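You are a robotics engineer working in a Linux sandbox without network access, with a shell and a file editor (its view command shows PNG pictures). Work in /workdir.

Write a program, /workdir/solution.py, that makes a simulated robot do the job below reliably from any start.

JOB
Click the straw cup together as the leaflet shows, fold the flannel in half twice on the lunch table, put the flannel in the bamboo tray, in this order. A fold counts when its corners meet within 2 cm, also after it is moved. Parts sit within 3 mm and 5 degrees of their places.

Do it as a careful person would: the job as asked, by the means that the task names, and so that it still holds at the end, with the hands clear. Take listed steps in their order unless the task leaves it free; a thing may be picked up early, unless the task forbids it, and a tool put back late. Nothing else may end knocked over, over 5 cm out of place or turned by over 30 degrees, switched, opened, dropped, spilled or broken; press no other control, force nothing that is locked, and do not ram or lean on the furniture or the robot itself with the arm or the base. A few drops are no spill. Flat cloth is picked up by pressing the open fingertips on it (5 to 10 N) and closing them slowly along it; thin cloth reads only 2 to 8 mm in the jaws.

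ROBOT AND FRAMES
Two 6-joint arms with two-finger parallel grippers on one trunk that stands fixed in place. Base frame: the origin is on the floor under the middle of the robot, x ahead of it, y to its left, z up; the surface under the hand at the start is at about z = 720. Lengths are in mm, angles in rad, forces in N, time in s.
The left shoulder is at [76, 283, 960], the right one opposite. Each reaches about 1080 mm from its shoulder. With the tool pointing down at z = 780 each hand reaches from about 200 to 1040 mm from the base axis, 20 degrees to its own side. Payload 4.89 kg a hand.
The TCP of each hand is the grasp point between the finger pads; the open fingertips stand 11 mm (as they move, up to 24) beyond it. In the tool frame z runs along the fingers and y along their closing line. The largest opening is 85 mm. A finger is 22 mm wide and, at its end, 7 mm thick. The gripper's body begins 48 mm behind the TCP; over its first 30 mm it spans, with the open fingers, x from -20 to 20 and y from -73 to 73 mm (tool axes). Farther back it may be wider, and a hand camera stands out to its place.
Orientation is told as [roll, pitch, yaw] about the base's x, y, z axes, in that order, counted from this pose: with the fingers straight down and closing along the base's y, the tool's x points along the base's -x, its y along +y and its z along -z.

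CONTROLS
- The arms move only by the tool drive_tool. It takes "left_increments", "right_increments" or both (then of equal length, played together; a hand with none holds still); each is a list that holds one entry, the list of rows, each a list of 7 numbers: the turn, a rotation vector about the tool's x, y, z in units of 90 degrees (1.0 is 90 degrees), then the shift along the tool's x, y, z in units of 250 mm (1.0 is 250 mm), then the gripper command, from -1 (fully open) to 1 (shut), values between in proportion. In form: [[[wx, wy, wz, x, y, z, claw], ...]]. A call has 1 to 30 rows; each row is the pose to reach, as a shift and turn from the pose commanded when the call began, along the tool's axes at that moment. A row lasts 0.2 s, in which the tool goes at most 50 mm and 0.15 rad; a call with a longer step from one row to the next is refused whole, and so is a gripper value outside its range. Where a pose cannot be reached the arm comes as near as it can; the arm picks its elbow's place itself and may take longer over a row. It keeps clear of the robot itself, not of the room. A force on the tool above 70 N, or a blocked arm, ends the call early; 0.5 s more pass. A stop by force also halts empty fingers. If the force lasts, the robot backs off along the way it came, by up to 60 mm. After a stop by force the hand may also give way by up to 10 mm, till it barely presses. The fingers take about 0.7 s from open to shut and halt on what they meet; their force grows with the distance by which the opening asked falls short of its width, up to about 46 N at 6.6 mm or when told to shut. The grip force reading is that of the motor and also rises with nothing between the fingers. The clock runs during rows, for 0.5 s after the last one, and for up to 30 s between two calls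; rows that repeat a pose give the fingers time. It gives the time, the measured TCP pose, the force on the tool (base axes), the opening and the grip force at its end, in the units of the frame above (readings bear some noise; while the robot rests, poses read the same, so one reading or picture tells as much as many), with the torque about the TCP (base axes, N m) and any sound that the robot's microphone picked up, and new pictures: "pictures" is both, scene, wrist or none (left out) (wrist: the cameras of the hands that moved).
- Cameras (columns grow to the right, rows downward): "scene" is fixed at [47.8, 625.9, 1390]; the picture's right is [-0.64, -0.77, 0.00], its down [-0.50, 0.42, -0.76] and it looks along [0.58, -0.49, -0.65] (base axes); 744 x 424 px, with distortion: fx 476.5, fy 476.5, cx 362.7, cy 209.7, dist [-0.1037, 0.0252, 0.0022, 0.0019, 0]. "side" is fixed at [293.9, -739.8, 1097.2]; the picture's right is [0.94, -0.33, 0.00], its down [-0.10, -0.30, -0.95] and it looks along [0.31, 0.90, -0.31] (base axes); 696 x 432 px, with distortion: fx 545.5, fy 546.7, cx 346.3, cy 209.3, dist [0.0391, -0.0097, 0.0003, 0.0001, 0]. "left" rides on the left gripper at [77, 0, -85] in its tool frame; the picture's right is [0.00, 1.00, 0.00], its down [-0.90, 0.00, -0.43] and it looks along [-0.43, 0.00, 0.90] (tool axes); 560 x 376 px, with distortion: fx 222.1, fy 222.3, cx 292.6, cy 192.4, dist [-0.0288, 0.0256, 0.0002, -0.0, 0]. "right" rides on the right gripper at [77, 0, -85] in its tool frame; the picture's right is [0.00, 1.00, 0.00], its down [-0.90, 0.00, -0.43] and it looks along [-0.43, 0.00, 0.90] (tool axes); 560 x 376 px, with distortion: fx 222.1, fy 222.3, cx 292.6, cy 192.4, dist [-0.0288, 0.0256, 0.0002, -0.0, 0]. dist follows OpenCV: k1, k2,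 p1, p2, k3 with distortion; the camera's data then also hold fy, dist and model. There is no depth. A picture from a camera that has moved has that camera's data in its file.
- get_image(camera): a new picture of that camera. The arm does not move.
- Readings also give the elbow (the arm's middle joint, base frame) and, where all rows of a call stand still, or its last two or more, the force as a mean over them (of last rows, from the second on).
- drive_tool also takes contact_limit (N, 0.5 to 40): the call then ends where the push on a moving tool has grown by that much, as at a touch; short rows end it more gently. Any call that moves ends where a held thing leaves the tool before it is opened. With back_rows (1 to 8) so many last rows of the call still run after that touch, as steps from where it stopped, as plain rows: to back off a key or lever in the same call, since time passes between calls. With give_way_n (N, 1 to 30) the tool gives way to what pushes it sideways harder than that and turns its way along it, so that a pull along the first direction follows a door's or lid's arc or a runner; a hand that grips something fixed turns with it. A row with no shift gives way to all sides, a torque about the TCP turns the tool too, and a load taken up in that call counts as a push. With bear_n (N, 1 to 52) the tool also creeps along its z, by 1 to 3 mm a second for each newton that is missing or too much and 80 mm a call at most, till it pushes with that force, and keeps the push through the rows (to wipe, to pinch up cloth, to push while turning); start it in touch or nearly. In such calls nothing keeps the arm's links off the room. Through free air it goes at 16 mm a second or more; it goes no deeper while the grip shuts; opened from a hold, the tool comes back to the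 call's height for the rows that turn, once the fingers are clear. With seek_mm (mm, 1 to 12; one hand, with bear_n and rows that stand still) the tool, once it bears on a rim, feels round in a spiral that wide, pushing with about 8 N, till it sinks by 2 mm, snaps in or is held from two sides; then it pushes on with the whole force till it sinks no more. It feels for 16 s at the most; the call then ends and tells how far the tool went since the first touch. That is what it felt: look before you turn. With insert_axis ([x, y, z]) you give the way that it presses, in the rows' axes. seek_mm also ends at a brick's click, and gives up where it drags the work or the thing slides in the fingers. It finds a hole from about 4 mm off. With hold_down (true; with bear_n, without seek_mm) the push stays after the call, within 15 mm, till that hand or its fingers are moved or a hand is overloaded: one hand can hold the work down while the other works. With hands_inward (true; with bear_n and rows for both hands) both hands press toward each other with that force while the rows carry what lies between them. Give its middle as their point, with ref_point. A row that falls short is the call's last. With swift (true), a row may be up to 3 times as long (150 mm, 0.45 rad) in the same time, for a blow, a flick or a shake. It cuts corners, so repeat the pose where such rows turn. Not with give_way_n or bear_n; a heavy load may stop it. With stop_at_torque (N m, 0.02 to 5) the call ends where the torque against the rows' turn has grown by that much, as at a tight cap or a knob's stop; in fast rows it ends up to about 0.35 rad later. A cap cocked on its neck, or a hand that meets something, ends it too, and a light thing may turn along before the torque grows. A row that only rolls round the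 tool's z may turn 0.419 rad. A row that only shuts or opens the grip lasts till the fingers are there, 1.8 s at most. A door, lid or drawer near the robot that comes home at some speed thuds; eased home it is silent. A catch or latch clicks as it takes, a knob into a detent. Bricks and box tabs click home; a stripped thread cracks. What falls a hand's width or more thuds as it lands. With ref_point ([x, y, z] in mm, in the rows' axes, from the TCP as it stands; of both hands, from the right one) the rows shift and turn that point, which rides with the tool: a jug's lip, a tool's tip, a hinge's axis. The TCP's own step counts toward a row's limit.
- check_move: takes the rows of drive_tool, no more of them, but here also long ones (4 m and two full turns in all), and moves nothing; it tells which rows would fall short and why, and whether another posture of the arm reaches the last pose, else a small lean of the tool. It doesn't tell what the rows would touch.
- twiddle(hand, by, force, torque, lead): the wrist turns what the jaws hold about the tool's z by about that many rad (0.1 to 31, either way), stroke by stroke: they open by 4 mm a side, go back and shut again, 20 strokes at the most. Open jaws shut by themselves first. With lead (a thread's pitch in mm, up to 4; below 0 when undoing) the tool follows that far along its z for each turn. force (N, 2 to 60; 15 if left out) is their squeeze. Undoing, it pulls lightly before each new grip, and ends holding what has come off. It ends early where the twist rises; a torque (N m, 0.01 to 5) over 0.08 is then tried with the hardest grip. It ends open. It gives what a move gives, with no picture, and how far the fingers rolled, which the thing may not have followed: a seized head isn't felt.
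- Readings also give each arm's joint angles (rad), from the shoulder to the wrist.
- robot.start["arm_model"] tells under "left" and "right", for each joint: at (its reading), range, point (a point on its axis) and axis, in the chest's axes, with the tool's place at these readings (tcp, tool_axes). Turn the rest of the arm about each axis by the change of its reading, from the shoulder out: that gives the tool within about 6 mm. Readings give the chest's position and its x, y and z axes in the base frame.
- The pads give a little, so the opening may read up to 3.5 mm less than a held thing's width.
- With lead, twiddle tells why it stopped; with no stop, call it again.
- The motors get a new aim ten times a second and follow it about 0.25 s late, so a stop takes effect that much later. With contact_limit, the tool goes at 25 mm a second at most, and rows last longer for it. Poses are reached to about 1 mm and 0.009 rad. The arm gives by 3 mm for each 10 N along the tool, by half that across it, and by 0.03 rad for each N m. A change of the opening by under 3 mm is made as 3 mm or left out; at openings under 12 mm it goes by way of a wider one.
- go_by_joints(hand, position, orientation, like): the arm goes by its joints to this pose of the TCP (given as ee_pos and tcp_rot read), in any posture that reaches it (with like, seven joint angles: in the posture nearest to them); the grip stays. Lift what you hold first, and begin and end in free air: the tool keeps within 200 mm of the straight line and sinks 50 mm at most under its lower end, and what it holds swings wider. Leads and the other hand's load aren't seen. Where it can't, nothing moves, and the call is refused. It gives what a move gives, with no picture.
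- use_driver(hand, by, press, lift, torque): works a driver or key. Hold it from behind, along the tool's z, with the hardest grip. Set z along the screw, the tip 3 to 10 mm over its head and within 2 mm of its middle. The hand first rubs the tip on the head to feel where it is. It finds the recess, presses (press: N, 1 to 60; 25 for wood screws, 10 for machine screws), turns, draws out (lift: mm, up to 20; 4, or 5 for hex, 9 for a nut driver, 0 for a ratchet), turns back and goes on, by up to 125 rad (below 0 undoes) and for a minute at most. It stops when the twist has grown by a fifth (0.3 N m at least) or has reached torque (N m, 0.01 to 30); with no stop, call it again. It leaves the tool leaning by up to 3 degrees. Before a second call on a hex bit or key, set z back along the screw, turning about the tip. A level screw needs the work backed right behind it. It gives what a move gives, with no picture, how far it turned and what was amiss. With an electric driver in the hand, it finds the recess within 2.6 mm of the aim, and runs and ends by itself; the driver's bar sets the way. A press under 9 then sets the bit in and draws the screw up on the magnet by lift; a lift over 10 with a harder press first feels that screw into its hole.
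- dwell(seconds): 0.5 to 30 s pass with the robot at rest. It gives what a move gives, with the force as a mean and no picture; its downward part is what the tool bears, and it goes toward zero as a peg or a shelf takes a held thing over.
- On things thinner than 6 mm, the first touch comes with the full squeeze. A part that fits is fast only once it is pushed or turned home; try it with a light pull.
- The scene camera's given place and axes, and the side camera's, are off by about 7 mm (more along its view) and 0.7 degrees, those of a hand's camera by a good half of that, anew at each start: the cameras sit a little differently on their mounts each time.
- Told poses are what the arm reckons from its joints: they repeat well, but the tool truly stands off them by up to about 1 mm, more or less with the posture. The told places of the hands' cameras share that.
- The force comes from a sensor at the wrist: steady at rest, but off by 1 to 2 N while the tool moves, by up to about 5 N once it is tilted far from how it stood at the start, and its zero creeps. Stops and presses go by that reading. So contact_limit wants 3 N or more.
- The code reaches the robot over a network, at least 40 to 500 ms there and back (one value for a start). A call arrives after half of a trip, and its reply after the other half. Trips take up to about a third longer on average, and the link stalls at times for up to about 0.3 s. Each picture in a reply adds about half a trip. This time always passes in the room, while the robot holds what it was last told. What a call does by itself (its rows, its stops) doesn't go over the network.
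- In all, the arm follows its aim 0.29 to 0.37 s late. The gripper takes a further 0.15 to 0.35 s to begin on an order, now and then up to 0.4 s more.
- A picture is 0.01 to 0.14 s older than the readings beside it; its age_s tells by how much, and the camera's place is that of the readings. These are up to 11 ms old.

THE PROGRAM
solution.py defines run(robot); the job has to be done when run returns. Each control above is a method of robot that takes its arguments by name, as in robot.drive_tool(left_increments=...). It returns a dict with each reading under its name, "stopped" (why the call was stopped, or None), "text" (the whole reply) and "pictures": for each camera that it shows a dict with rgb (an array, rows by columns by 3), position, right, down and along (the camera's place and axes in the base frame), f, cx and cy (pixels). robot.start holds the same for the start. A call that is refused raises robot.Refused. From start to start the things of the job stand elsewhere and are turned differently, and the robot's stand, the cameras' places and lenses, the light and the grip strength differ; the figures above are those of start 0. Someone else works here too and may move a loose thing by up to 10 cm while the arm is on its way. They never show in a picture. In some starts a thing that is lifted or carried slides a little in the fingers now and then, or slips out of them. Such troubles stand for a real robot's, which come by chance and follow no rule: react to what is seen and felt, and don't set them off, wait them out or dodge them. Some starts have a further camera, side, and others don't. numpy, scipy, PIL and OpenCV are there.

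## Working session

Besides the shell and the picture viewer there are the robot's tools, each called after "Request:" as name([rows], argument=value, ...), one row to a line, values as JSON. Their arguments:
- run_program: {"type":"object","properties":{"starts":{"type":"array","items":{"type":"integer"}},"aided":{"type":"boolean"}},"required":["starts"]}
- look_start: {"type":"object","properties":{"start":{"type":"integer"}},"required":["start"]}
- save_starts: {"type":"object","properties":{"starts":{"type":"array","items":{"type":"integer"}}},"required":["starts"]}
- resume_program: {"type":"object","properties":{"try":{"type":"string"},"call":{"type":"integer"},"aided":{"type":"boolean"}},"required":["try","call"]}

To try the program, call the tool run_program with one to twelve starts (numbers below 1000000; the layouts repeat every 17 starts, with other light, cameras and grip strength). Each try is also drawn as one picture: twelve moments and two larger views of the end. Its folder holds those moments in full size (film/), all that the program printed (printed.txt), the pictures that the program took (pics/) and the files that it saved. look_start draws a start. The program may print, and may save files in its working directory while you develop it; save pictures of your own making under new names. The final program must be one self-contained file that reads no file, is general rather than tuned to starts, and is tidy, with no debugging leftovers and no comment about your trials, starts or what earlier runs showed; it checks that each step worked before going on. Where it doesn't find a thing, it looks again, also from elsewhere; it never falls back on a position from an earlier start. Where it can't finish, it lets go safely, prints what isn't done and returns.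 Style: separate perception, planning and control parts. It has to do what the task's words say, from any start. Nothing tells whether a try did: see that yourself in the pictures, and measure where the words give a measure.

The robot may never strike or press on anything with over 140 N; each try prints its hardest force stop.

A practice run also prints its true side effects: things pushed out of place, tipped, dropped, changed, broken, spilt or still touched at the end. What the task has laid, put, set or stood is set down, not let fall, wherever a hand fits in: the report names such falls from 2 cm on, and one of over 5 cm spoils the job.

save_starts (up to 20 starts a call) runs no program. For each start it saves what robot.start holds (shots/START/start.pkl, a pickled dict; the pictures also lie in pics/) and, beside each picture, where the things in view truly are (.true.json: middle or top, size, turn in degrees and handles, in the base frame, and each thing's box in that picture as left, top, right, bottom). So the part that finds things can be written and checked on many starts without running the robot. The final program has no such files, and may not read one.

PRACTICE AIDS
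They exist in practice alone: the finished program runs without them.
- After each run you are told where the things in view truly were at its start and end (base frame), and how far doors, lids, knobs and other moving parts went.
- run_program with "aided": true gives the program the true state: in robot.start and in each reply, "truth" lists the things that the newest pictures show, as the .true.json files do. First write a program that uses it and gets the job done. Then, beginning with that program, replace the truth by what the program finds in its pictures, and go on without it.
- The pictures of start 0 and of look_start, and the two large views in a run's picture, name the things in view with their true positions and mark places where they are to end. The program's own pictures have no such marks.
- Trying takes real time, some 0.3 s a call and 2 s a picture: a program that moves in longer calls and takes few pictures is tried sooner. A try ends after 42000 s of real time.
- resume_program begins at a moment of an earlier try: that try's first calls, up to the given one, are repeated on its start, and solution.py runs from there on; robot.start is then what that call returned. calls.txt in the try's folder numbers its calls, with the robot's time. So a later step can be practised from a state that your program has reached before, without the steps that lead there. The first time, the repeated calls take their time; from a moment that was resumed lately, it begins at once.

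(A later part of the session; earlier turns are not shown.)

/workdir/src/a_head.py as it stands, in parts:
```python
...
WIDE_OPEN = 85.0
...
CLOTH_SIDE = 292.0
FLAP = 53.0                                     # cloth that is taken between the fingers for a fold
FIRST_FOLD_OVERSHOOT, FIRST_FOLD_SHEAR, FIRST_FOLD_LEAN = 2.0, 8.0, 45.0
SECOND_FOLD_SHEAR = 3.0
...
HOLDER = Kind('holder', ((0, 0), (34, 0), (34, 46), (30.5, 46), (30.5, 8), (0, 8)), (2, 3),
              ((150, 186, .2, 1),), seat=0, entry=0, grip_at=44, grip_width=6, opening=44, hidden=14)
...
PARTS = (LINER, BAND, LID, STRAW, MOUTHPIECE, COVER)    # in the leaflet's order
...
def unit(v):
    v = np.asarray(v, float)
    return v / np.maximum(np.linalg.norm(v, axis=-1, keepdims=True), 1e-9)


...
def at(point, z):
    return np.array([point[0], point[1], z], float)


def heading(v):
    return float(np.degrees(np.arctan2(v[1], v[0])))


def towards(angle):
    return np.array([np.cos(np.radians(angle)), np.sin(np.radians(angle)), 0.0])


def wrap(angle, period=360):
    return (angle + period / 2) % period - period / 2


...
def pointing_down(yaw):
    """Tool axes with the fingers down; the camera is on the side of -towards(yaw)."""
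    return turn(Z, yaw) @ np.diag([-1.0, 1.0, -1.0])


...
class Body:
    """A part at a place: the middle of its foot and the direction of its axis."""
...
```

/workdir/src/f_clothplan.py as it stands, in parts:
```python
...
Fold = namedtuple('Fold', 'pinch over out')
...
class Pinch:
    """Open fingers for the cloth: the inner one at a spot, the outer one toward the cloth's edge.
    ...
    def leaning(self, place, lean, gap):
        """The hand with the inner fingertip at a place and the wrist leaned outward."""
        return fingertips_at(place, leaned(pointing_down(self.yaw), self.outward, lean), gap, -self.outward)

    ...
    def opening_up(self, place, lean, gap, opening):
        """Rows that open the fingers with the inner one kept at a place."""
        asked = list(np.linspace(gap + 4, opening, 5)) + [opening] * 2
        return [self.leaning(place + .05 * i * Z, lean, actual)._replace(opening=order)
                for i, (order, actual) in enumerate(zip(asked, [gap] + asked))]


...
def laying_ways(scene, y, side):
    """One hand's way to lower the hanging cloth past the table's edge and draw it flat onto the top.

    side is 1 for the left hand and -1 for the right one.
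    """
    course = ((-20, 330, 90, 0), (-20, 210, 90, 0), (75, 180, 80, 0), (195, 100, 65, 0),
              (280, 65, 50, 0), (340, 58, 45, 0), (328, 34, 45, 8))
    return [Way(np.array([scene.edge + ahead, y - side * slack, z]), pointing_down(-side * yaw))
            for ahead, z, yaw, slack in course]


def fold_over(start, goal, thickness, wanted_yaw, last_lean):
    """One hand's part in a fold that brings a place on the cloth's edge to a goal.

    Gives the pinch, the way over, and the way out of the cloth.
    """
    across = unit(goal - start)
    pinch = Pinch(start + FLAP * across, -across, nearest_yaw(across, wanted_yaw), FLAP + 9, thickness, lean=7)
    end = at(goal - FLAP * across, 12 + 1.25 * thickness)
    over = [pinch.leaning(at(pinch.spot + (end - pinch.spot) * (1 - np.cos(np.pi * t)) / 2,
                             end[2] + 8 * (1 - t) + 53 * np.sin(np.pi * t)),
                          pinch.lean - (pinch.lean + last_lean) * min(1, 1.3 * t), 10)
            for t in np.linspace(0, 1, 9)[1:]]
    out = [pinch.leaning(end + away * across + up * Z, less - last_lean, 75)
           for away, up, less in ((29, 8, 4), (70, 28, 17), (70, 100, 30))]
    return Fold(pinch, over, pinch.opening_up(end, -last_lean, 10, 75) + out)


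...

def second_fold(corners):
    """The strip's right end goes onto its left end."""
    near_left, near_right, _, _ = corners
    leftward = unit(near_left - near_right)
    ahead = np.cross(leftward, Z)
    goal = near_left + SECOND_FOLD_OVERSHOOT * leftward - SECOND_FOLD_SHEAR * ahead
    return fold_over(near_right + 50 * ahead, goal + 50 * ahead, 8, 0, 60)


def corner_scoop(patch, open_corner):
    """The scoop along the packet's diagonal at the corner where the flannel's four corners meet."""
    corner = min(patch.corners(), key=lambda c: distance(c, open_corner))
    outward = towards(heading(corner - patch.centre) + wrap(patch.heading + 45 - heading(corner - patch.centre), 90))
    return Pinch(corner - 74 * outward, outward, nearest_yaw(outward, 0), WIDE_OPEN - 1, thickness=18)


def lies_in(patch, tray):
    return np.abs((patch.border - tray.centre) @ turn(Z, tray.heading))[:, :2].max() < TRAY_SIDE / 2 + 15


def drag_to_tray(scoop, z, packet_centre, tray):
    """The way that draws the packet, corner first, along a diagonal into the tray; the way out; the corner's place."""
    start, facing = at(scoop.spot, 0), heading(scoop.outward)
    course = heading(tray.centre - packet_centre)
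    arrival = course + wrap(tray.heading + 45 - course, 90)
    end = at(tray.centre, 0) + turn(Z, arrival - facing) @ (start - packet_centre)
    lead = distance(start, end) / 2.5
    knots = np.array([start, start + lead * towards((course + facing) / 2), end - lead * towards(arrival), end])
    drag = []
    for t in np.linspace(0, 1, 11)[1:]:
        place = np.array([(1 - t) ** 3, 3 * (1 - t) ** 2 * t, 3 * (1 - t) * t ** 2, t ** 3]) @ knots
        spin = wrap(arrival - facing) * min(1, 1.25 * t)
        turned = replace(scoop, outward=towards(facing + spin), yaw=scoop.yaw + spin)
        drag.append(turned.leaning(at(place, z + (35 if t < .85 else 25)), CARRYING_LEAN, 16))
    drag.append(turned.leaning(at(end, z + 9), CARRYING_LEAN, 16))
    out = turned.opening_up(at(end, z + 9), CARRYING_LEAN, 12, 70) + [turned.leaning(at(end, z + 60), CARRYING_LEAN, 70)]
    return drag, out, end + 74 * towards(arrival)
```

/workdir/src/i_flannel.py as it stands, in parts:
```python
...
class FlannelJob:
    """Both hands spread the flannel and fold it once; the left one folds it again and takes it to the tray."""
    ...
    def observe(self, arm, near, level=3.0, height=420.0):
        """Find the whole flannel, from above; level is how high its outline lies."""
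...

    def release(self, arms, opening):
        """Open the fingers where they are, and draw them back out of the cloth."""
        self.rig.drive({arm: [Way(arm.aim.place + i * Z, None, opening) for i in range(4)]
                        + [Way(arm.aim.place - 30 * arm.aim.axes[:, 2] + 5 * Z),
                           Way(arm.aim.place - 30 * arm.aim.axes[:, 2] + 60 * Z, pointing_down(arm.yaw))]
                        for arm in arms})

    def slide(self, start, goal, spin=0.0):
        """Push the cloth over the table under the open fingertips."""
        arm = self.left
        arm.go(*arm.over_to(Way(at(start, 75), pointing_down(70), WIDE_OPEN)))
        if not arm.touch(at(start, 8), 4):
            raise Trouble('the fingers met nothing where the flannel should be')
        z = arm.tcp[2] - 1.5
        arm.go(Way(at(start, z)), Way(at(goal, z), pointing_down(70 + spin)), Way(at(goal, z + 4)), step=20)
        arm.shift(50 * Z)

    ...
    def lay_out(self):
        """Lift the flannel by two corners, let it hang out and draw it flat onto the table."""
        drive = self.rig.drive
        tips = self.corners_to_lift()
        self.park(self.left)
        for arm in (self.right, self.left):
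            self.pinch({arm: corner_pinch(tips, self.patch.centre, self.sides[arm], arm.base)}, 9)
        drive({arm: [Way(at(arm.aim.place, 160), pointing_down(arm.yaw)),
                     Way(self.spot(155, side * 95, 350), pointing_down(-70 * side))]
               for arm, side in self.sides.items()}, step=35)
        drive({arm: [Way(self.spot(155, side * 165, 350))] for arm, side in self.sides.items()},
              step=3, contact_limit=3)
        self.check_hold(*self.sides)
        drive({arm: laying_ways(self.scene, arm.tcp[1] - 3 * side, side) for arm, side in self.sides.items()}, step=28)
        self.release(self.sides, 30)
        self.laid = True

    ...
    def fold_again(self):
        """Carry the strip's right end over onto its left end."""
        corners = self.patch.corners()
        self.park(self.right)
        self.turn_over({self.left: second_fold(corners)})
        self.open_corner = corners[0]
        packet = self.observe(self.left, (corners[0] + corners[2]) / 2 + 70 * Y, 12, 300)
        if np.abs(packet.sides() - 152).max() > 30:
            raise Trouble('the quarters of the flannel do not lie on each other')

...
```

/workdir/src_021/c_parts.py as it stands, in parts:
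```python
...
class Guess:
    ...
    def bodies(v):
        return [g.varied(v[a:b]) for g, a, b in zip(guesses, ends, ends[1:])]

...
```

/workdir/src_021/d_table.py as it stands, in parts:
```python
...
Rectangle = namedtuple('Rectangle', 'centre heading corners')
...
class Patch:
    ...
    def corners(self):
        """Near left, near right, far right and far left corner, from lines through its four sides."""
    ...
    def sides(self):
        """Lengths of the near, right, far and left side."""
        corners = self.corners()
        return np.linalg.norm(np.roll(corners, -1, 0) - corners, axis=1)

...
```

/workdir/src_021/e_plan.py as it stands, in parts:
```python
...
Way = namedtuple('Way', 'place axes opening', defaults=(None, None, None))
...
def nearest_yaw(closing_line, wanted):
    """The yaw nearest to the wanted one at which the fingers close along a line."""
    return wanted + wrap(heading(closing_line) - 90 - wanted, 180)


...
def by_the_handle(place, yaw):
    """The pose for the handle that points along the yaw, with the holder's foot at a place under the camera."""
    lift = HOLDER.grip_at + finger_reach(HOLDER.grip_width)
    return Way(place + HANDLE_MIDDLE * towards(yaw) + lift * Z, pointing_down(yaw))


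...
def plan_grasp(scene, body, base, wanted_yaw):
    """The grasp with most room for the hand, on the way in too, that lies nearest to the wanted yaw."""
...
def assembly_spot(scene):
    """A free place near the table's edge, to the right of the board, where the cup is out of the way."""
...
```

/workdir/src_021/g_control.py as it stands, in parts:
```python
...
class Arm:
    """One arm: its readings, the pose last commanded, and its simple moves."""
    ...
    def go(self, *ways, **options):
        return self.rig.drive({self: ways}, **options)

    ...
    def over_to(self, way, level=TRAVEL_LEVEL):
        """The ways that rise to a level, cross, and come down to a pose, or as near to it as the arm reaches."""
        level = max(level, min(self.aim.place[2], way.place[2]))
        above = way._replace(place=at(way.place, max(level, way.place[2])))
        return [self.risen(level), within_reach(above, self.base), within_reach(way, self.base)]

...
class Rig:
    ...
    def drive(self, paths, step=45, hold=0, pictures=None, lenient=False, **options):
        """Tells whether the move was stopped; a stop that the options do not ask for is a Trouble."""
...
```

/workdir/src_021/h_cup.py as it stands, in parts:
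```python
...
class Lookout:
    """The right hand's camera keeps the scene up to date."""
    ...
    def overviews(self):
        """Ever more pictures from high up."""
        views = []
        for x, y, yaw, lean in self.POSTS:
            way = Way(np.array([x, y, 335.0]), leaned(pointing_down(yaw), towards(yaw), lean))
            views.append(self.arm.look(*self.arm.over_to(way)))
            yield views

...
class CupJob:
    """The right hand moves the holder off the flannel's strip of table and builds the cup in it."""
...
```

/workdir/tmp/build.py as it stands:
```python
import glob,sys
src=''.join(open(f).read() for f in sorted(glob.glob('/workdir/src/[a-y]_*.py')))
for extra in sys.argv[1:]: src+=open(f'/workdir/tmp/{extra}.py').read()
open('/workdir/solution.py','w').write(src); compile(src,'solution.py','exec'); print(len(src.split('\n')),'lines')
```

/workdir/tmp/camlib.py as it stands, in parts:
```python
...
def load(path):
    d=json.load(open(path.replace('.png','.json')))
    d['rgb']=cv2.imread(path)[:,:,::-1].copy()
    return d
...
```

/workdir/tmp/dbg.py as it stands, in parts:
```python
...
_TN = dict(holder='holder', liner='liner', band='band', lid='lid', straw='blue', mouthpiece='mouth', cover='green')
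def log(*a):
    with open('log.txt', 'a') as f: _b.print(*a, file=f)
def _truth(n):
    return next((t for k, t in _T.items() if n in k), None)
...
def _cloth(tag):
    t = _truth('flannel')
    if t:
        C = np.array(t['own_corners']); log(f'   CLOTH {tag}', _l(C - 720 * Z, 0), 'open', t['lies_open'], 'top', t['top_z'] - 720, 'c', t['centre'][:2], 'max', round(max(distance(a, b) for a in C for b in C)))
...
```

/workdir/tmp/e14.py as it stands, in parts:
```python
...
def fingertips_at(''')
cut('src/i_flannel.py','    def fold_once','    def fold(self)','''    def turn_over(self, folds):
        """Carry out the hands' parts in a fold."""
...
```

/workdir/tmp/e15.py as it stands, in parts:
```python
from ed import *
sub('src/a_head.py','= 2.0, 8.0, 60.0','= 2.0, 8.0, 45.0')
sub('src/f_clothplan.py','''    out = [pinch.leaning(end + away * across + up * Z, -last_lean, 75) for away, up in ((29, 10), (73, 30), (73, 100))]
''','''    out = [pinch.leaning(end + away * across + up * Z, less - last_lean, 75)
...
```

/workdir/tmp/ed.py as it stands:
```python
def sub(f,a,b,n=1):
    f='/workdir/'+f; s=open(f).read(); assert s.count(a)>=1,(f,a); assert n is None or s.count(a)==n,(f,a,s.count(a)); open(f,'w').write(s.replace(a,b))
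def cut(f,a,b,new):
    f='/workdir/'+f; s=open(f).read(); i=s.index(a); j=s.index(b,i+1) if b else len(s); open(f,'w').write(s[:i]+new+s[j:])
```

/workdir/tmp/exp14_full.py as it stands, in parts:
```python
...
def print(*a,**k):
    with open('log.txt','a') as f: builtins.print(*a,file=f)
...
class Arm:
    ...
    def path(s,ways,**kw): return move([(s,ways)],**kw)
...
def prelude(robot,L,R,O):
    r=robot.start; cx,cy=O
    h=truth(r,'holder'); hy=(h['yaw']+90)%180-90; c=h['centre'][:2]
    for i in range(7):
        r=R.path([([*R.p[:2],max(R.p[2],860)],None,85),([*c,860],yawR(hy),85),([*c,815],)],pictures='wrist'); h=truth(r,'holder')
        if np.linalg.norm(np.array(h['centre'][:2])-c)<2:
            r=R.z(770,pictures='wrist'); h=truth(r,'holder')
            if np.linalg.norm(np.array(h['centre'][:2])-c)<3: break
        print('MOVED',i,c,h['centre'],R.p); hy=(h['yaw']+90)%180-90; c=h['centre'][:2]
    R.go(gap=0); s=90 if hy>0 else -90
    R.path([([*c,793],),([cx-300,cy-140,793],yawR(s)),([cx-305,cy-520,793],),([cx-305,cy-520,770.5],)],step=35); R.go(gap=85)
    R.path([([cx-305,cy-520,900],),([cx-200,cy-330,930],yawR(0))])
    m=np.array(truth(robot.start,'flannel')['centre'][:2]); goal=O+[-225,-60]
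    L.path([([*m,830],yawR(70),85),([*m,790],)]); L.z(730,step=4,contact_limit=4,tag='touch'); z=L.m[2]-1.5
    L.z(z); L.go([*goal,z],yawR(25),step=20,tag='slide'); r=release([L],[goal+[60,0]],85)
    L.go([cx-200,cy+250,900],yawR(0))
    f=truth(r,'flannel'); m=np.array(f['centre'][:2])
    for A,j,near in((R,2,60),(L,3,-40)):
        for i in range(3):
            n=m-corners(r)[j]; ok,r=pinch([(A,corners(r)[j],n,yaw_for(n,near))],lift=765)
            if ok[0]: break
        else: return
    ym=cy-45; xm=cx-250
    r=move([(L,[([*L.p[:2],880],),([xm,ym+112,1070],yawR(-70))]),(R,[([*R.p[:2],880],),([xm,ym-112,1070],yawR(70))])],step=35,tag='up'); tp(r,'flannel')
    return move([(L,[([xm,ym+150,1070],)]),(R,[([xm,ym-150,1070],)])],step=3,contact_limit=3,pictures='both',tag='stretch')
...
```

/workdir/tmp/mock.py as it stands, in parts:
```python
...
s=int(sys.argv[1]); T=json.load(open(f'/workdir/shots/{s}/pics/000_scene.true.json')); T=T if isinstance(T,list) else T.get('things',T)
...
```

```bash
cd /workdir; cat src/e_plan.py | sed -n 1,120p; sed -n '/^class Lookout/,/def look_closely/p' src/h_cup.py; grep -n -A22 'def clear_the_strip' src/h_cup.py
```

```text
# ---------------------------------------------------------------------------
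# Planning: where things are, and how the hand gets at them
# ---------------------------------------------------------------------------

Way = namedtuple('Way', 'place axes opening', defaults=(None, None, None))


class Scene:
    """What is known of the table."""

    def __init__(self):
        self.edge = None        # x of the table's near edge
        self.board = None
        self.stand = None       # foot of the straw's stand
        self.handles = 0.0      # heading of the holder's handles
        self.bodies = {}        # by kind, wherever they were last seen
        self.in_cup = []        # kinds that have been fitted

    def may_hold_a_part(self, place):
        left_end = self.board.corners[:, 1].max() + 230 if self.board else 300
        return self.edge < place[0] < self.edge + 445 and -850 < place[1] < left_end

    def inset(self, points):
        """How far these points lie inside the board's outline."""
        local = (np.atleast_2d(points) - self.board.centre) @ turn(Z, self.board.heading)
        return (np.array(BOARD_SIDES) / 2 - np.abs(local[:, :2])).min(1)

    def level(self, points):
        """Height of the table or the board under these points."""
        return BOARD_THICKNESS * (self.inset(points) > -3)

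    def sure_level(self, body):
        """Height of what a part stands on, or None near the board's edge."""
        inset = self.inset(body.middle)[0]
        return BOARD_THICKNESS if inset > 18 else 0.0 if inset < -18 - body.kind.radius else None

    def move_board(self, board):
        if self.stand is not None:
            spin = turn(Z, wrap(board.heading - self.board.heading, 180))
            self.stand = at(board.centre + spin @ (self.stand - self.board.centre), 0)
        self.board = board

    def place_cup(self, place):
        for kind in [HOLDER] + self.in_cup:
            self.bodies[kind] = Body(kind, at(place, kind.seat), Z)

    def board_edge(self):
        corners = self.board.corners
        return np.vstack([np.linspace(a, b, 70) for a, b in zip(corners, np.roll(corners, -1, 0))])

    def obstacles(self, *without):
        points = [body.surface() for kind, body in self.bodies.items() if kind not in without]
        if HOLDER in self.bodies and HOLDER not in without:
            points += [handle_points(self.bodies[HOLDER], self.handles + a) for a in (-7, 0, 7)]
        if self.stand is not None:
            points.append([self.stand + 10 * towards(a) + STAND_TOP * Z for a in range(0, 360, 30)])
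        return np.vstack(points)

    @property
    def cup(self):
        return self.bodies[HOLDER].foot

    @property
    def cup_face(self):
        """The part by which the cup is best known from above."""
        return next((kind for kind in (LID, LINER) if kind in self.in_cup), HOLDER)

    @property
    def cup_top(self):
        return max([HANDLE_TOP] + [kind.seat + kind.height for kind in self.in_cup])

    @property
    def free_spot(self):
        """A place beside the board that is free once the holder has left it."""
        return np.array([self.edge + 210, self.board.corners[:, 1].max() + 100, 0])

    @property
    def cloth_line(self):
        """y of the middle of the free strip between the board and the tray."""
        return self.board.corners[:, 1].max() + 185


def attitude(axes, azimuth):
    """Tool axes as a lean (rotation vector) and a yaw within half a turn of the azimuth."""
    lean = unit(np.cross(-Z, axes[:, 2])) * np.radians(angle_between(-Z, axes[:, 2]))
    upright = Rotation.from_rotvec(-lean).as_matrix() @ axes
    return lean, azimuth + wrap(heading(-upright[:, 0]) - azimuth)


def nearest_yaw(closing_line, wanted):
    """The yaw nearest to the wanted one at which the fingers close along a line."""
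    return wanted + wrap(heading(closing_line) - 90 - wanted, 180)


def overreach(way, base):
    """How much too far from the arm's base a pose lies."""
    wrist = way.place - WRIST_LENGTH * way.axes[:, 2] - at(base, SHOULDER_LEVEL)
    return max(0.0, np.hypot(*wrist[:2]) - np.sqrt(max(WRIST_REACH ** 2 - wrist[2] ** 2, 0)))


def within_reach(way, base):
    return way._replace(place=way.place + overreach(way, base) * unit(base - at(way.place, 0)))


def camera_above(place, height, yaw):
    return Way(at(place, height) - pointing_down(yaw) @ CAMERA_PLACE, pointing_down(yaw), WIDE_OPEN)


def camera_on(place, height, base):
    """The pose that shows a place clear of the fingers, from as nearly above as the arm reaches."""
    eye = at(base + unit(at(place, 0) - base) * min(distance(place, base), 750), height)
    ray = at(place, 0) - eye
    axes = turn(np.cross(-Z, ray), angle_between(-Z, ray)) @ leaned(pointing_down(0), X, 8)
    return Way(eye - axes @ CAMERA_PLACE, axes, WIDE_OPEN)


def clearance(scene, obstacles, place, axes, gap):
    """Room around the hand; room above the table or the board counts fourfold."""
    boxes = hand_boxes(gap)
    local = (obstacles - place) @ axes
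class Lookout:
    """The right hand's camera keeps the scene up to date."""

    POSTS = ((600, -210, 0, 0), (600, -210, 0, 25), (520, -480, 0, 15), (650, -50, 30, 10), (600, -350, -70, 10))

    def __init__(self, rig, scene):
        self.rig, self.arm, self.scene = rig, rig.right, scene
        self.ruled_out = {}     # by kind: a place where it has just been missed

    def overviews(self):
        """Ever more pictures from high up."""
        views = []
        for x, y, yaw, lean in self.POSTS:
            way = Way(np.array([x, y, 335.0]), leaned(pointing_down(yaw), towards(yaw), lean))
            views.append(self.arm.look(*self.arm.over_to(way)))
            yield views

    def views_around(self, middle, height):
        arm = self.arm
        ways = [camera_above(middle - .18 * height * towards(yaw), height, yaw)
                for yaw in heading(middle - arm.base) + np.array([-90, 0, 90])]
        return [arm.look(*arm.over_to(way, height - 85)) for way in ways]

    def search(self, kind, views):
        scene = self.scene
        if kind is HOLDER and scene.in_cup:
            face = search_seated(scene.cup_face, views, scene.may_hold_a_part)
            return face and Body(HOLDER, at(face.foot, 0), Z)
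        missed = self.ruled_out.get(kind)
        return search(kind, views, lambda place: scene.may_hold_a_part(place)
                      and (missed is None or distance(place, missed) > 20), scene.bodies.get(kind))

    def search_widely(self, kind):
        for views in self.overviews():
            body = self.search(kind, views[-1:])
            if body:
                return body
        raise Trouble(f'the {kind.name} is nowhere to be seen')

    def survey(self):
        """Find the table's edge, the parts and the board; then gauge the table's height and the camera."""
        scene = self.scene
        for views in self.overviews():
            if len(views) > 1:
                scene.edge = scene.edge or find_table_edge(views[-1])
            if scene.edge and len(views) > 1:
                found = {kind: scene.bodies.get(kind) or self.search(kind, views[-2:]) for kind in (HOLDER,) + PARTS}
                scene.bodies = {kind: body for kind, body in found.items() if body}
                if len(scene.bodies) > 3:
                    middle = np.median([body.foot for body in scene.bodies.values()], 0)
                    scene.board = find_rectangle(views, BOARD_SIDES, at(middle, BOARD_THICKNESS), 130)
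                if scene.board and len(scene.bodies) == len(found):
                    break
        if not scene.board or HOLDER not in scene.bodies:
            raise Trouble('the holder or the board with the parts is nowhere to be seen')
        self.gauge_table()
        self.gauge_camera()
        scene.edge = find_table_edge(views[1]) or scene.edge

    def gauge_table(self):
        arm, spot = self.arm, assembly_spot(self.scene)
        arm.go(*arm.over_to(Way(at(spot, 50), pointing_down(0), 14)))
        if not arm.touch(at(spot, 0), 4):
            raise Trouble('the table is not where it was seen')
        level = arm.tcp[2] - finger_reach(arm.gap)
        if abs(level) > 2.5:
            self.rig.set_table_level(level)

    def gauge_camera(self):
        """Views from three sides tell how the camera sits on the hand, and just where the parts are."""
        scene = self.scene
        views = self.views_around(np.mean([body.foot for body in scene.bodies.values()], 0), 275)
        self.note_board(views)
        for _ in range(2):
            seen = [self.search(kind, views) for kind in (HOLDER,) + PARTS]
            guesses = [settled(body, scene.sure_level(body)) for body in seen if body]
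            if len(guesses) < 3:
                guesses = [settled(body, scene.sure_level(body)) for body in scene.bodies.values()]
            scene.bodies.update({body.kind: body for body in fit(guesses, views, calibrate=True)})
        scene.handles = handle_heading(scene.bodies[HOLDER], views)
        self.note_board(views)

    def note_board(self, views):
        scene = self.scene
        scene.move_board(find_rectangle(views, BOARD_SIDES, scene.board.centre, 110) or scene.board)
        straw = scene.bodies.get(STRAW)
        if straw and straw.tilt < 20 and STRAW not in scene.in_cup:
            scene.stand = at(straw.point(STAND_TOP - BOARD_THICKNESS), 0)

    def take_stock(self):
        """After things have moved: find the cup, the loose parts and the board anew."""
        scene = self.scene
        views = self.views_around((2 * scene.board.centre + scene.cup) / 3, 330)
        scene.bodies[HOLDER] = self.search(HOLDER, views) or self.search_widely(HOLDER)
        for kind in PARTS[len(scene.in_cup):]:
            body = self.search(kind, views)
            if body:
                scene.bodies[kind] = body
        scene.handles = handle_heading(scene.bodies[HOLDER], views)
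        if scene.in_cup:
            scene.place_cup(scene.cup)
        self.note_board(views)

    def close_views(self, body):
        """From either side of the part, and from where the hand comes down on it."""
        arm, scene = self.arm, self.scene
        grasp, obstacles = plan_grasp(scene, body, arm.base, arm.yaw), scene.obstacles()
        axes = pointing_down(attitude(grasp.axes, heading(body.foot - arm.base))[1])
        places = [body.middle + axes @ offset for offset in ([-45, 42, 0], [-45, -42, 0], [0, 0, 0])]
        level = max([90] + [passing_height(obstacles, a, b, 30) for a, b in zip(places, places[1:])])
        crossing = max(level, passing_height(obstacles, arm.aim.place, places[0], 45))
        return [arm.look(*arm.over_to(Way(at(place, level), axes, max(body.kind.opening, 60)), height))
                for place, height in zip(places, (crossing, level, level))]

    def look_closely(self, kind):
371:    def clear_the_strip(self):
372-        persist(self.rig, self.move_holder, 5, self.lookout.take_stock)
373-
374-    def assemble(self):
375-        for kind in PARTS:
376-            persist(self.rig, partial(self.add, kind), 6, self.lookout.take_stock)
377-        self.lookout.check_cup(COVER)
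378-
379-
```

```bash
cd /workdir; python3 - <<'E'
import json
t=json.load(open('start0/pics/000_scene.true.json')) if __import__('os').path.exists('start0/pics/000_scene.true.json') else None
import glob
f=sorted(glob.glob('shots/*/pics/000_scene.true.json'))
print(len(f))
t=json.load(open(f[0]))
for x in (t if isinstance(t,list) else t['things']): print({k:v for k,v in x.items() if k!='box'})
E
sed -n '/^class CupJob/,/def pick_up/p' src/h_cup.py; grep -n -A22 'def move_holder' src/h_cup.py; sed -n '/def look_closely/,/^class CupJob/p' src/h_cup.py
```

```text
17
{'name': 'two-handled cup holder', 'centre': [649.0, -45.0, 756.0], 'size': [140.0, 84.0, 72.0], 'yaw': -11.0, 'tilt': 0, 'foot_top_z': [720.0, 792.0]}
{'name': 'white cup liner', 'centre': [646.0, -169.0, 773.0], 'size': [60.0, 60.0, 90.0], 'yaw': -93.0, 'tilt': 0, 'foot_top_z': [728.0, 818.0]}
{'name': 'purple name band', 'centre': [639.0, -264.0, 735.0], 'size': [67.0, 67.0, 14.0], 'yaw': -93.0, 'tilt': 0, 'foot_top_z': [728.0, 742.0]}
{'name': 'blue straw', 'centre': [644.0, -342.0, 790.0], 'size': [16.0, 16.0, 124.0], 'yaw': -93.0, 'tilt': 0, 'foot_top_z': [728.0, 852.0]}
{'name': 'yellow cup lid', 'centre': [556.0, -168.0, 742.0], 'size': [66.0, 66.0, 28.0], 'yaw': -93.0, 'tilt': 0, 'foot_top_z': [728.0, 756.0]}
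{'name': 'pink mouthpiece', 'centre': [548.0, -252.0, 743.0], 'size': [15.0, 15.0, 30.0], 'yaw': -93.0, 'tilt': 0, 'foot_top_z': [728.0, 758.0]}
{'name': 'green straw cover', 'centre': [549.0, -322.0, 762.0], 'size': [29.0, 29.0, 68.0], 'yaw': -93.0, 'tilt': 0, 'foot_top_z': [728.0, 796.0]}
{'name': 'flannel', 'centre': [595.0, 195.0, 738.0], 'corners': [[757.0, 214.0, 723.0], [760.0, 241.0, 727.0], [561.0, 301.0, 725.0], [488.0, 127.0, 736.0]], 'top_z': 775.0, 'own_corners': [[499.0, 207.0, 723.0], [582.0, 133.0, 723.0], [771.0, 226.0, 723.0], [561.0, 301.0, 725.0]], 'lies_open': 0.38}
{'name': 'lunch table', 'top': [750.0, 100.0, 720.0], 'size': [760.0, 1360.0], 'yaw': 180.0}
{'name': 'cloth tray', 'top': [519.0, 421.0, 725.0], 'size': [200.0, 200.0], 'yaw': -70.0}
{'name': 'bamboo tray', 'centre': [519.0, 421.0, 729.0], 'size': [210.0, 210.0, 18.0], 'yaw': -70.0, 'tilt': 0, 'foot_top_z': [720.0, 738.0]}
{'name': 'cup parts board', 'centre': [598.0, -245.0, 742.0], 'size': [230.0, 165.0, 45.0], 'yaw': -93.0, 'tilt': 0, 'foot_top_z': [720.0, 765.0]}
{'name': 'straw cup leaflet', 'centre': [914.0, 163.0, 853.0], 'size': [420.0, 193.0, 265.0], 'yaw': -75.0, 'tilt': 0, 'foot_top_z': [720.0, 985.0]}
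class CupJob:
    """The right hand moves the holder off the flannel's strip of table and builds the cup in it."""

    MATE = {LINER: HOLDER, BAND: LINER, LID: LINER, STRAW: LID, MOUTHPIECE: STRAW, COVER: LID}

    def __init__(self, rig, scene, lookout):
        self.rig, self.arm, self.scene, self.lookout = rig, rig.right, scene, lookout

    def reach_for(self, kind):
        """Bring the open fingers round a loose part; gives the part and the grasp."""
        arm, scene = self.arm, self.scene
        for _ in range(3):
            body = self.lookout.look_closely(kind)
            grasp = plan_grasp(scene, body, arm.base, arm.yaw)
            level = max(arm.aim.place[2], grasp.place[2] + 30) + (50 if body.tilt > 5 else 0)
            above = grasp.place + grasp.axes[:, 2] * (level - grasp.place[2]) / grasp.axes[2, 2]
            arm.go(*arm.over_to(grasp._replace(place=above), level), step=30)
            if not arm.touch(grasp.place, 6, step=5) and self.lookout.is_still_there(body):
                return body, grasp
            arm.go(Way(above), step=25)
            self.lookout.take_stock()
        raise Trouble(f'the {kind.name} does not stay where it is seen')

    def holds(self, kind):
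        return abs(self.arm.gap - kind.grip_width) < 3

    def move_holder(self):
        """Carry the empty holder by a handle to the assembly spot."""
        arm, scene = self.arm, self.scene
        for _ in range(3):
            holder, _ = self.reach_for(HOLDER)
            arm.go(Way(opening=0), hold=1, lenient=True)
            self.check_hold(HOLDER)
            spot, obstacles = assembly_spot(scene), scene.obstacles(HOLDER)
            corner = np.array([spot[0], holder.foot[1], 0])
            level = max(passing_height(obstacles, a, b, 0) for a, b in ((holder.foot, corner), (corner, spot)))
            yaws = np.linspace(arm.yaw, nearest_yaw(X, arm.yaw), 5)
            arm.go(by_the_handle(at(holder.foot, level), yaws[0]), *(by_the_handle(at(corner, level), y) for y in yaws),
                   by_the_handle(at(spot, level), yaws[-1]), by_the_handle(at(spot, 12), yaws[-1]), step=30)
            self.check_hold(HOLDER)
            arm.touch(by_the_handle(at(spot, -2), yaws[-1]).place, 4, step=3)
            arm.go(Way(opening=HOLDER.opening), lenient=True)
            scene.bodies[HOLDER], scene.handles = Body(HOLDER, spot, Z), 90.0
            if distance(self.lookout.look_closely(HOLDER).foot, spot) < 60:
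                return
        raise Trouble('the holder cannot be carried aside')

    def lay_aside(self, body, held):
        """Carry a held, lying part to where the holder first stood, and lay it with its top end toward the robot."""
        arm, scene = self.arm, self.scene
        spot, below = scene.free_spot, arm.aim.place[2] - scene.level(body.middle)[0]
        level = passing_height(scene.obstacles(body.kind), body.middle, spot, below + 6, radius=90)
        spin = np.clip(wrap(arm.yaw + 180 - heading(body.axis)), -130, 130) - arm.yaw
        arm.go(arm.risen(level), Way(at(spot, level), turn(Z, spin) @ arm.aim.axes),
               Way(at(spot, below + 14)), step=30)
        arm.touch(at(spot, below - 3), 4, step=3)
        scene.bodies[body.kind] = held.carried(arm.tcp, arm.tool_axes)
        arm.go(Way(opening=min(arm.gap + 20, WIDE_OPEN)), hold=2, lenient=True)

    def pick_up(self, kind):
198:    def move_holder(self):
199-        """Carry the empty holder by a handle to the assembly spot."""
200-        arm, scene = self.arm, self.scene
201-        for _ in range(3):
202-            holder, _ = self.reach_for(HOLDER)
203-            arm.go(Way(opening=0), hold=1, lenient=True)
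204-            self.check_hold(HOLDER)
205-            spot, obstacles = assembly_spot(scene), scene.obstacles(HOLDER)
206-            corner = np.array([spot[0], holder.foot[1], 0])
207-            level = max(passing_height(obstacles, a, b, 0) for a, b in ((holder.foot, corner), (corner, spot)))
208-            yaws = np.linspace(arm.yaw, nearest_yaw(X, arm.yaw), 5)
209-            arm.go(by_the_handle(at(holder.foot, level), yaws[0]), *(by_the_handle(at(corner, level), y) for y in yaws),
210-                   by_the_handle(at(spot, level), yaws[-1]), by_the_handle(at(spot, 12), yaws[-1]), step=30)
211-            self.check_hold(HOLDER)
212-            arm.touch(by_the_handle(at(spot, -2), yaws[-1]).place, 4, step=3)
213-            arm.go(Way(opening=HOLDER.opening), lenient=True)
214-            scene.bodies[HOLDER], scene.handles = Body(HOLDER, spot, Z), 90.0
215-            if distance(self.lookout.look_closely(HOLDER).foot, spot) < 60:
216-                return
217-        raise Trouble('the holder cannot be carried aside')
218-
219-    def lay_aside(self, body, held):
220-        """Carry a held, lying part to where the holder first stood, and lay it with its top end toward the robot."""
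    def look_closely(self, kind):
        """Find a loose part from just above it; where it has gone, follow it."""
        scene = self.scene
        self.ruled_out = {}
        for _ in range(4):
            if kind not in scene.bodies:
                scene.bodies[kind] = self.search_widely(kind)
            body = scene.bodies[kind]
            views = self.close_views(body)
            found = search(kind, views, lambda place: distance(place, body.middle) < 40, body)
            if found and distance(found.middle, body.middle) < 20:
                scene.bodies[kind], = fit([settled(found)], views, (2, 1.2))
                if kind is HOLDER:
                    scene.handles = handle_heading(found, views)
                self.ruled_out = {}
                return scene.bodies[kind]
            if not found and kind is not HOLDER:
                self.ruled_out = {kind: scene.bodies.pop(kind).middle}
            self.take_stock()
        raise Trouble(f'the {kind.name} cannot be found from near by')

    def is_still_there(self, body):
        view = self.arm.look()
        seen, = fit([Guess(body, (3, 3, 0), (1, 1, 1))], [view], (4, 2, 1.2))
        return distance(seen.middle, body.middle) < 3 and agreement(seen, [view]) > .2

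    def sight_cup(self, kind, axes_for_cup, below):
        """Find a part of the cup with the camera right above it; gives the picture.

        The hand or its load reaches so far below the TCP.
        """
        arm, scene = self.arm, self.scene
        lowest = kind.grip_at - 2 if kind is STRAW else kind.hidden
        for _ in range(3):
            axes = axes_for_cup()
            obstacles = scene.obstacles()
            place = scene.cup - axes @ CAMERA_PLACE
            level = max(scene.cup_top + 18 + below, passing_height(obstacles, place, scene.cup, below + 6))
            crossing = max(level, passing_height(obstacles, arm.aim.place, place, below + 6))
            view = arm.look(*arm.over_to(Way(at(place, level), axes), crossing), step=30)
            body, = fit([Guess(scene.bodies[kind], (8, 8, 0), lowest=lowest)], [view], (4, 2, 1.2))
            if agreement(body, [view], lowest) > .22 and distance(body.foot, scene.cup) < 5:
                scene.place_cup(body.foot)
                return view
            scene.place_cup((self.search(HOLDER, [view]) or self.search_widely(HOLDER)).foot)
            scene.handles = handle_heading(scene.bodies[HOLDER], [view])
        raise Trouble(f'the {kind.name} is not to be seen in the cup')

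    def check_cup(self, kind):
        self.arm.go(Way(opening=WIDE_OPEN))
        self.sight_cup(kind, lambda: pointing_down(self.arm.yaw), 24)


class CupJob:
```

```bash
cd /workdir; cp -r src src_023; cat > tmp/e16.py <<'E'
from ed import *
import os; os.chdir('/workdir')
sub('src/a_head.py', "FIRST_FOLD_OVERSHOOT, FIRST_FOLD_SHEAR, FIRST_FOLD_LEAN = 2.0, 8.0, 45.0",
    "FIRST_FOLD_OVERSHOOT, FIRST_FOLD_SHEAR, FIRST_FOLD_LEAN = 2.0, 11.0, 45.0\nINSET, SIDEWAYS, SCOOP_LEAN, SCOOP_DEPTH = 50, False, 30, 81")
cut('src/f_clothplan.py', 'def fold_over(', 'def second_fold(', '''def fold_over(start, goal, thickness, wanted_yaw, last_lean, aside=None):
    """One hand's part in a fold that brings a place on the cloth's edge to a goal.

    Gives the pinch, the way over, and the way out of the cloth.
    """
    across = unit(goal - start)
    pinch = Pinch(start + FLAP * across, -across, nearest_yaw(across, wanted_yaw), FLAP + 9, thickness, lean=7)
    end = at(goal - FLAP * across, 12 + 1.25 * thickness)
    over = [pinch.leaning(at(pinch.spot + (end - pinch.spot) * (1 - np.cos(np.pi * t)) / 2,
                             end[2] + 8 * (1 - t) + 53 * np.sin(np.pi * t)),
                          pinch.lean - (pinch.lean + last_lean) * min(1, 1.3 * t), 10)
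            for t in np.linspace(0, 1, 9)[1:]]
    if aside is not None:
        out = [pinch.leaning(end + aside + up * Z, less - last_lean, 40) for up, less in ((0, 0), (100, 30))]
        return Fold(pinch, over, pinch.opening_up(end, -last_lean, 10, 40) + out)
    out = [pinch.leaning(end + away * across + up * Z, less - last_lean, 75)
           for away, up, less in ((29, 8, 4), (70, 28, 17), (70, 100, 30))]
    return Fold(pinch, over, pinch.opening_up(end, -last_lean, 10, 75) + out)


def first_fold(corners, side):
    """For the left (side 1) or the right (-1) hand: the far hem goes onto the near one."""
    near_left, near_right, far_right, far_left = corners
    near, far = (near_left, far_left) if side > 0 else (near_right, far_right)
    leftward = unit(near_left - near_right)
    beyond = FIRST_FOLD_OVERSHOOT - side * (FIRST_FOLD_SHEAR - 3) * (1 - 2 * INSET / CLOTH_SIDE)
    goal = near + beyond * unit(near - far) + FIRST_FOLD_SHEAR * leftward
    inset = -side * INSET * leftward
    return fold_over(far + inset, goal + inset, 4, -90 * side, FIRST_FOLD_LEAN,
                     side * (INSET + 22) * leftward if SIDEWAYS else None)


''')
cut('src/f_clothplan.py', 'def corner_scoop(', 'def lies_in(', '''def corner_scoop(patch, open_corner):
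    """The scoop along the packet's diagonal at the corner where the flannel's four corners meet."""
    facing = heading(open_corner - patch.centre)
    outward = towards(facing + wrap(patch.heading + 45 - facing, 90))
    reach = patch.border @ outward
    tip = patch.border[reach > reach.max() - 16].mean(0)
    spot = tip + (reach.max() - tip @ outward - SCOOP_DEPTH) * outward
    return Pinch(spot, outward, nearest_yaw(outward, 0), WIDE_OPEN, thickness=18, lean=SCOOP_LEAN)


''')
sub('src/f_clothplan.py', "return drag, out, end + 74 * towards(arrival)", "return drag, out, end + SCOOP_DEPTH * towards(arrival)")
sub('src/f_clothplan.py', '''              (280, 65, 50, 0), (340, 58, 45, 0), (328, 34, 45, 8))
    return [Way(np.array([scene.edge + ahead, y - side * slack, z]), pointing_down(-side * yaw))
            for ahead, z, yaw, slack in course]
''', '''              (280, 65, 50, 0), (340, 58, 45, 0), (328, 34, 45, 8))
    return [Way(np.array([scene.edge + ahead, y - side * slack, z]), pointing_down(-side * yaw))
            for ahead, z, yaw, slack in course]


def smoothing_ways(held, side):
    """From the end of the laying: the fingers open, and the inner one strokes the corner out flat."""
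    outward = towards(45 * side)
    return ([Way(held.place + (8 + i) * outward, None, 24) for i in range(3)]
            + [Way(held.place + away * outward + up * Z) for away, up in ((20, -4), (55, -4), (62, 90))])
''')
sub('src/i_flannel.py', "        self.release(self.sides, 30)\n", "        drive({arm: smoothing_ways(arm.aim, side) for arm, side in self.sides.items()}, step=20)\n")
cut('src/i_flannel.py', '    def release(', '    def slide(', '')
sub('src/i_flannel.py', '''        packet = self.observe(self.left, (corners[0] + corners[2]) / 2 + 70 * Y, 12, 300)''', '''        packet = self.observe(self.right, corners[0] + 45 * (X - Y), 12, 300)''')
sub('src/i_flannel.py', '''        for _ in range(3):
            packet = self.observe(arm, self.patch.centre, 12, 300)
            if lies_in(packet, tray):
                return
''', '''        for i in range(3):
            packet = self.observe(arm, self.patch.centre, 12, 300) if i else self.patch
            if lies_in(packet, tray):
                return
''')
E
cd tmp; python3 e16.py; cd ..
cat > tmp/quick.py <<'E'

def _quick(s):
    sc = s.scene; t = _truth('lunch'); sc.edge = t['top'][0] - 405
    b = _truth('parts board'); c = at(b['centre'], 8); a = b['yaw'] + 90
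    sc.board = Rectangle(c, a, np.array([c + i * 82.5 * towards(a) + j * 115 * towards(a + 90) for i, j in ((1, 1), (-1, 1), (-1, -1), (1, -1))]))
    for k in (HOLDER,) + PARTS:
        t = _truth(_TN[k.name])
        if t: sc.bodies[k] = Body(k, at(t['centre'], t['foot_top_z'][0] - 720), Z)
    sc.handles = _truth('holder')['yaw']
    next(s.overviews())
Lookout.survey = _quick
def _move(s):
    arm, sc = s.arm, s.scene; holder = sc.bodies[HOLDER]
    grasp = plan_grasp(sc, holder, arm.base, arm.yaw)
    arm.go(*arm.over_to(grasp), step=35); arm.go(Way(opening=0), lenient=True)
    spot = assembly_spot(sc); yaw = nearest_yaw(X, arm.yaw)
    arm.go(by_the_handle(at(holder.foot, 150), arm.yaw), by_the_handle(at(spot, 150), yaw), by_the_handle(at(spot, 4), yaw), lenient=True)
    arm.go(Way(opening=HOLDER.opening), hold=1, lenient=True)
CupJob.clear_the_strip = _move
def _shot(s, arms, tag):
    s.rig.drive({a: [Way()] for a in arms}, pictures='wrist'); _cloth(tag)
def _turn_over(s, folds):
    s.pinch({arm: f.pinch for arm, f in folds.items()}, 11); _shot(s, folds, 'held')
    s.rig.drive({arm: f.over[:5] for arm, f in folds.items()}, step=20, pictures='wrist'); _cloth('half')
    s.rig.drive({arm: f.over[5:] for arm, f in folds.items()}, step=20, pictures='wrist'); _cloth('over')
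    s.rig.drive({arm: f.out[:7] for arm, f in folds.items()}, step=20, pictures='wrist'); _cloth('opened')
    s.rig.drive({arm: f.out[7:] for arm, f in folds.items()}, step=20)
FlannelJob.turn_over = _turn_over
E
cat > tmp/var.py <<'E'
_ORDER = [0,1,3,5,6,8,11,12,13,14,15,16]
_CAP = 420
def _variant(k):
    i = _ORDER.index(k) if k in _ORDER else 0
    V = dict(INSET=[50, 34][i % 2], SIDEWAYS=bool(i // 2 % 2), SCOOP_LEAN=[30, 15][(i + i // 4) % 2])
    globals().update(V); log('VAR', k, V)
_look = Arm.look
def _look2(s, *a, **k):
    v = _look(s, *a, **k)
    if s.side == 'left' and s.gap < 20: _cloth('lifted')
    return v
Arm.look = _look2
E
cat tmp/mock.py | head -60; grep -n EDGE runs/023*/log.txt | cut -c1-90
```

```text
import sys,pickle,json,os,types
sys.path.insert(0,'/workdir'); os.chdir('/tmp'); 
if os.path.exists('log.txt'): os.remove('log.txt')
import solution as S, numpy as np
from solution import *
s=int(sys.argv[1]); T=json.load(open(f'/workdir/shots/{s}/pics/000_scene.true.json')); T=T if isinstance(T,list) else T.get('things',T)
for c in('right','left'):
    U=json.load(open(f'/workdir/shots/{s}/pics/000_{c}.true.json')); T+=U if isinstance(U,list) else U.get('things',U)
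tr=lambda n:next(t for t in T if n in t['name'])
W={}
for k in (HOLDER,)+PARTS:
    t=tr(S._TN[k.name]); ax=turn(towards(t['yaw']+90 if t['tilt']>50 else 90),t['tilt'])@Z; W[k]=Body(k,np.array(t['centre'])-720*Z-ax*(36 if k is HOLDER else k.height/2),ax)
class Robot:
    class Refused(Exception): pass
    def __init__(r):
        r.start=pickle.load(open(f'/workdir/shots/{s}/start.pkl','rb')); r.d=dict(r.start); r.t=0; r.held=None; r.calls=0; r.pics=0
        r.P={h:(np.array(r.d[h+'_ee_pos']),pointing_down(0)) for h in('left','right')}
    def check_move(r,**k): return {'text':'every row is in reach'}
    def drive_tool(r,left_increments=None,right_increments=None,contact_limit=None,pictures=None,**k):
        stop=None; r.calls+=1; r.pics+=bool(pictures)
        for h,rows in(('left',left_increments),('right',right_increments)):
            if rows is None: continue
            rows=np.array(rows[0]); assert 1<=len(rows)<=30; p,R=r.P[h]; q0,R0=p,R
            for w in rows:
                q=p+R@w[3:6]*250; Q=R@Rotation.from_rotvec(w[:3]*np.pi/2).as_matrix()
                assert np.linalg.norm(q-q0)<=50 and Rotation.from_matrix(R0.T@Q).magnitude()<=.15,(np.linalg.norm(q-q0),Rotation.from_matrix(R0.T@Q).magnitude()); q0,R0=q,Q
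            g=(1-rows[-1,6])*42.5; fn=[f.function for f in __import__('inspect').stack()]
            if contact_limit and 'tap_for_hole' not in fn and 'reach_for' not in fn and contact_limit!=5: stop='touch'; q=q+Z*(24 if 'gauge_table' in fn else 9)*(contact_limit!=3)
            if h=='right' and 'fold' not in fn:
                if r.held is None and g<57:
                    for kk,b in W.items():
                        if distance(b.point(kk.grip_at+5),q)<(60 if kk is HOLDER else 22) and q[2]-720<b.point(kk.grip_at)[2]+32 and g<kk.grip_width and kk not in SC[0].in_cup and (kk is not HOLDER or 'move_holder' in fn): r.held=b.seen_from(q-720*Z,Q)
                if r.held:
                    W[r.held.kind]=r.held.carried(q-720*Z,Q)
                    if g>r.held.kind.grip_width+1: r.held=None
                    else: g=r.held.kind.grip_width
            elif g<1: g=5
            r.P[h]=q,Q; r.d[h+'_ee_pos']=q.round(1).tolist(); r.d[h+'_tcp_rot']=Rotation.from_matrix(Q@pointing_down(0)).as_euler('xyz').tolist(); r.d[h+'_finger_gap']=round(g,1); n=len(rows)
        r.t+=.2*n+.8; r.d.update(stopped=stop,text='',time_s=round(r.t,1),pictures={'left':0,'right':0},heard='snap' if 'press' in fn else ''); return dict(r.d)
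S.View=lambda shot,cam,th,tcp,ax,gap: types.SimpleNamespace(tcp=tcp,tool_axes=ax)
S.search=lambda k,v,al,last=None: W[k]
S.fit=lambda G,v,reaches=None,calibrate=False:[W[g.body.kind] for g in G]
S.agreement=lambda *a:.8; S.fit_in_hand=lambda h,v:h
S.handle_heading=lambda h,v: tr('holder')['yaw'] if h.foot[1]>O[1]-300 else 90
O=np.array(tr('lunch')['top']); S.find_table_edge=lambda v:O[0]-405
def rect(c,y,sd): return Rectangle(np.array(c,float),y,np.array([c+a*sd[0]/2*towards(y)+b*sd[1]/2*towards(y+90) for a,b in((1,1),(-1,1),(-1,-1),(1,-1))]))
S.find_rectangle=lambda v,sd,n,sp: rect(at(tr('bamboo')['centre'],18),tr('bamboo')['yaw']%90,sd) if sd[0]==sd[1] else rect(at(tr('board')['centre'],8),(tr('board')['yaw']+90)%180,sd)
def poly(C):
    C=np.array(C,float); B=np.vstack([a+np.outer(np.arange(0,1,1/distance(a,b)),b-a) for a,b in zip(C,np.roll(C,-1,0))]); return Patch(np.c_[B,0*B[:,0]],True)
def ff(v,e,level=3):
    fn=[f.function for f in __import__('inspect').stack()]; o=O[:2]
    if 'put_in_tray' in fn:
        ff.n+=1
        if ff.n>1: return poly(rect(at(tr('bamboo')['centre'],0),tr('bamboo')['yaw'],(150,150)).corners[:,:2])
    if 'put_in_tray' in fn or 'fold_again' in fn: return poly(o+[[-305,105],[-305,-45],[-160,-45],[-160,105]])
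    if 'fold_once' in fn: return poly(o+[[-305,105],[-305,-195],[-160,-195],[-160,105]])
    if 'corners_to_lift' in fn: return poly(o+[[-214,80],[-360,-50],[-280,-120],[-66,-136],[-80,-60]])
    if v.tool_axes is not None and ff.m==0: ff.m=1; return poly(o+[[-189,201],[-262,27],[-170,30],[21,126]])
    return poly(o+[[-301,84],[-265,-206],[13,-181],[-13,101]])
ff.n=ff.m=0; S.find_flannel=ff
runs/023_start68/log.txt:35:   EDGE 346.0 -404.0 board Rect([598.3, -241.3, 8.0] 177.5) [5
runs/023_start70/log.txt:35:   EDGE 298.0 -402.0 board Rect([545.8, -295.8, 8.0] 0.0) [545
runs/023_start70/log.txt:76:   EDGE 298.0 -402.0 board Rect([545.3, -293.8, 8.0] 0.0) [545
runs/023_start71/log.txt:38:   EDGE 447.0 -403.0 board Rect([711.1, -295.0, 8.0] 175.0) [7
runs/023_start73/log.txt:35:   EDGE 447.0 -403.0 board Rect([695.3, -243.8, 8.0] 175.0) [6
runs/023_start74/log.txt:35:   EDGE 446.0 -404.0 board Rect([706.3, -248.8, 8.0] 5.0) [708
runs/023_start74/log.txt:76:   EDGE 446.0 -404.0 board Rect([705.8, -249.3, 8.0] 5.0) [708
runs/023_start75/log.txt:38:   EDGE 398.0 -402.0 board Rect([645.1, -394.2, 8.0] 0.0) [645
runs/023_start75/log.txt:66:   EDGE 398.0 -402.0 board Rect([644.6, -397.2, 8.0] 0.0) [645
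runs/023_start79/log.txt:35:   EDGE 446.0 -404.0 board Rect([696.0, -346.9, 8.0] 0.0) [695
runs/023_start79/log.txt:62:   EDGE 446.0 -404.0 board Rect([695.5, -347.4, 8.0] 0.0) [695
runs/023_start80/log.txt:35:   EDGE 397.0 -403.0 board Rect([644.7, -195.9, 8.0] 0.0) [645
runs/023_start80/log.txt:76:   EDGE 397.0 -403.0 board Rect([644.2, -196.4, 8.0] 0.0) [645
runs/023_start81/log.txt:35:   EDGE 348.0 -402.0 board Rect([594.7, -294.6, 8.0] 0.0) [595
runs/023_start82/log.txt:38:   EDGE 348.0 -402.0 board Rect([593.8, -343.4, 8.0] 0.0) [595
runs/023_start83/log.txt:35:   EDGE 396.0 -404.0 board Rect([645.7, -244.8, 8.0] 0.0) [645
runs/023_start84/log.txt:35:   EDGE 446.0 -404.0 board Rect([701.2, -344.3, 8.0] 172.5) [7
```

```bash
cd /workdir; sed -i 's/((20, -4), (55, -4), (62, 90))/((20, -2.5), (55, -2.5), (60, 90))/' src/f_clothplan.py; sed -i "s/sc.edge = t\['top'\]\[0\] - 405/sc.edge = t['top'][0] - 403/" tmp/quick.py; sed -i 's/if ff.n>1: return poly(rect/if ff.n>0: return poly(rect/' tmp/mock.py; python3 tmp/build.py dbg && python3 tmp/mock.py 3 | tail -5; tail -5 /tmp/log.txt | cut -c1-200; python3 tmp/build.py dbg nocup var quick
```

```text
2019 lines
3 time 447 calls 185 pics 53 {'holder': [545.0, -478.0, 7.0], 'mouthpiece': [545.0, -478.0, 120.0], 'cover': [545.0, -478.0, 90.0]}
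   TRUE tray None
>> observe left [612.0, 354.0, 0.0] 12 300
   447.0 l n7 [676.4, 354.0, 205.1] > [676.4, 354.0, 205.1] y0 l8 F[0.0, 0.0, 0.0] g85.0/0.0 wrist  
<< observe  Patch(whole True area 0.264 c [612.0, 354.0] hd 25.0 sides [150.0, 150.0, 150.0, 150.0] rag 0 corners [[512.0, 390.0], [576.0, 254.0], [712.0, 318.0], [648.0, 454.0]])
REAL 2
2077 lines
```

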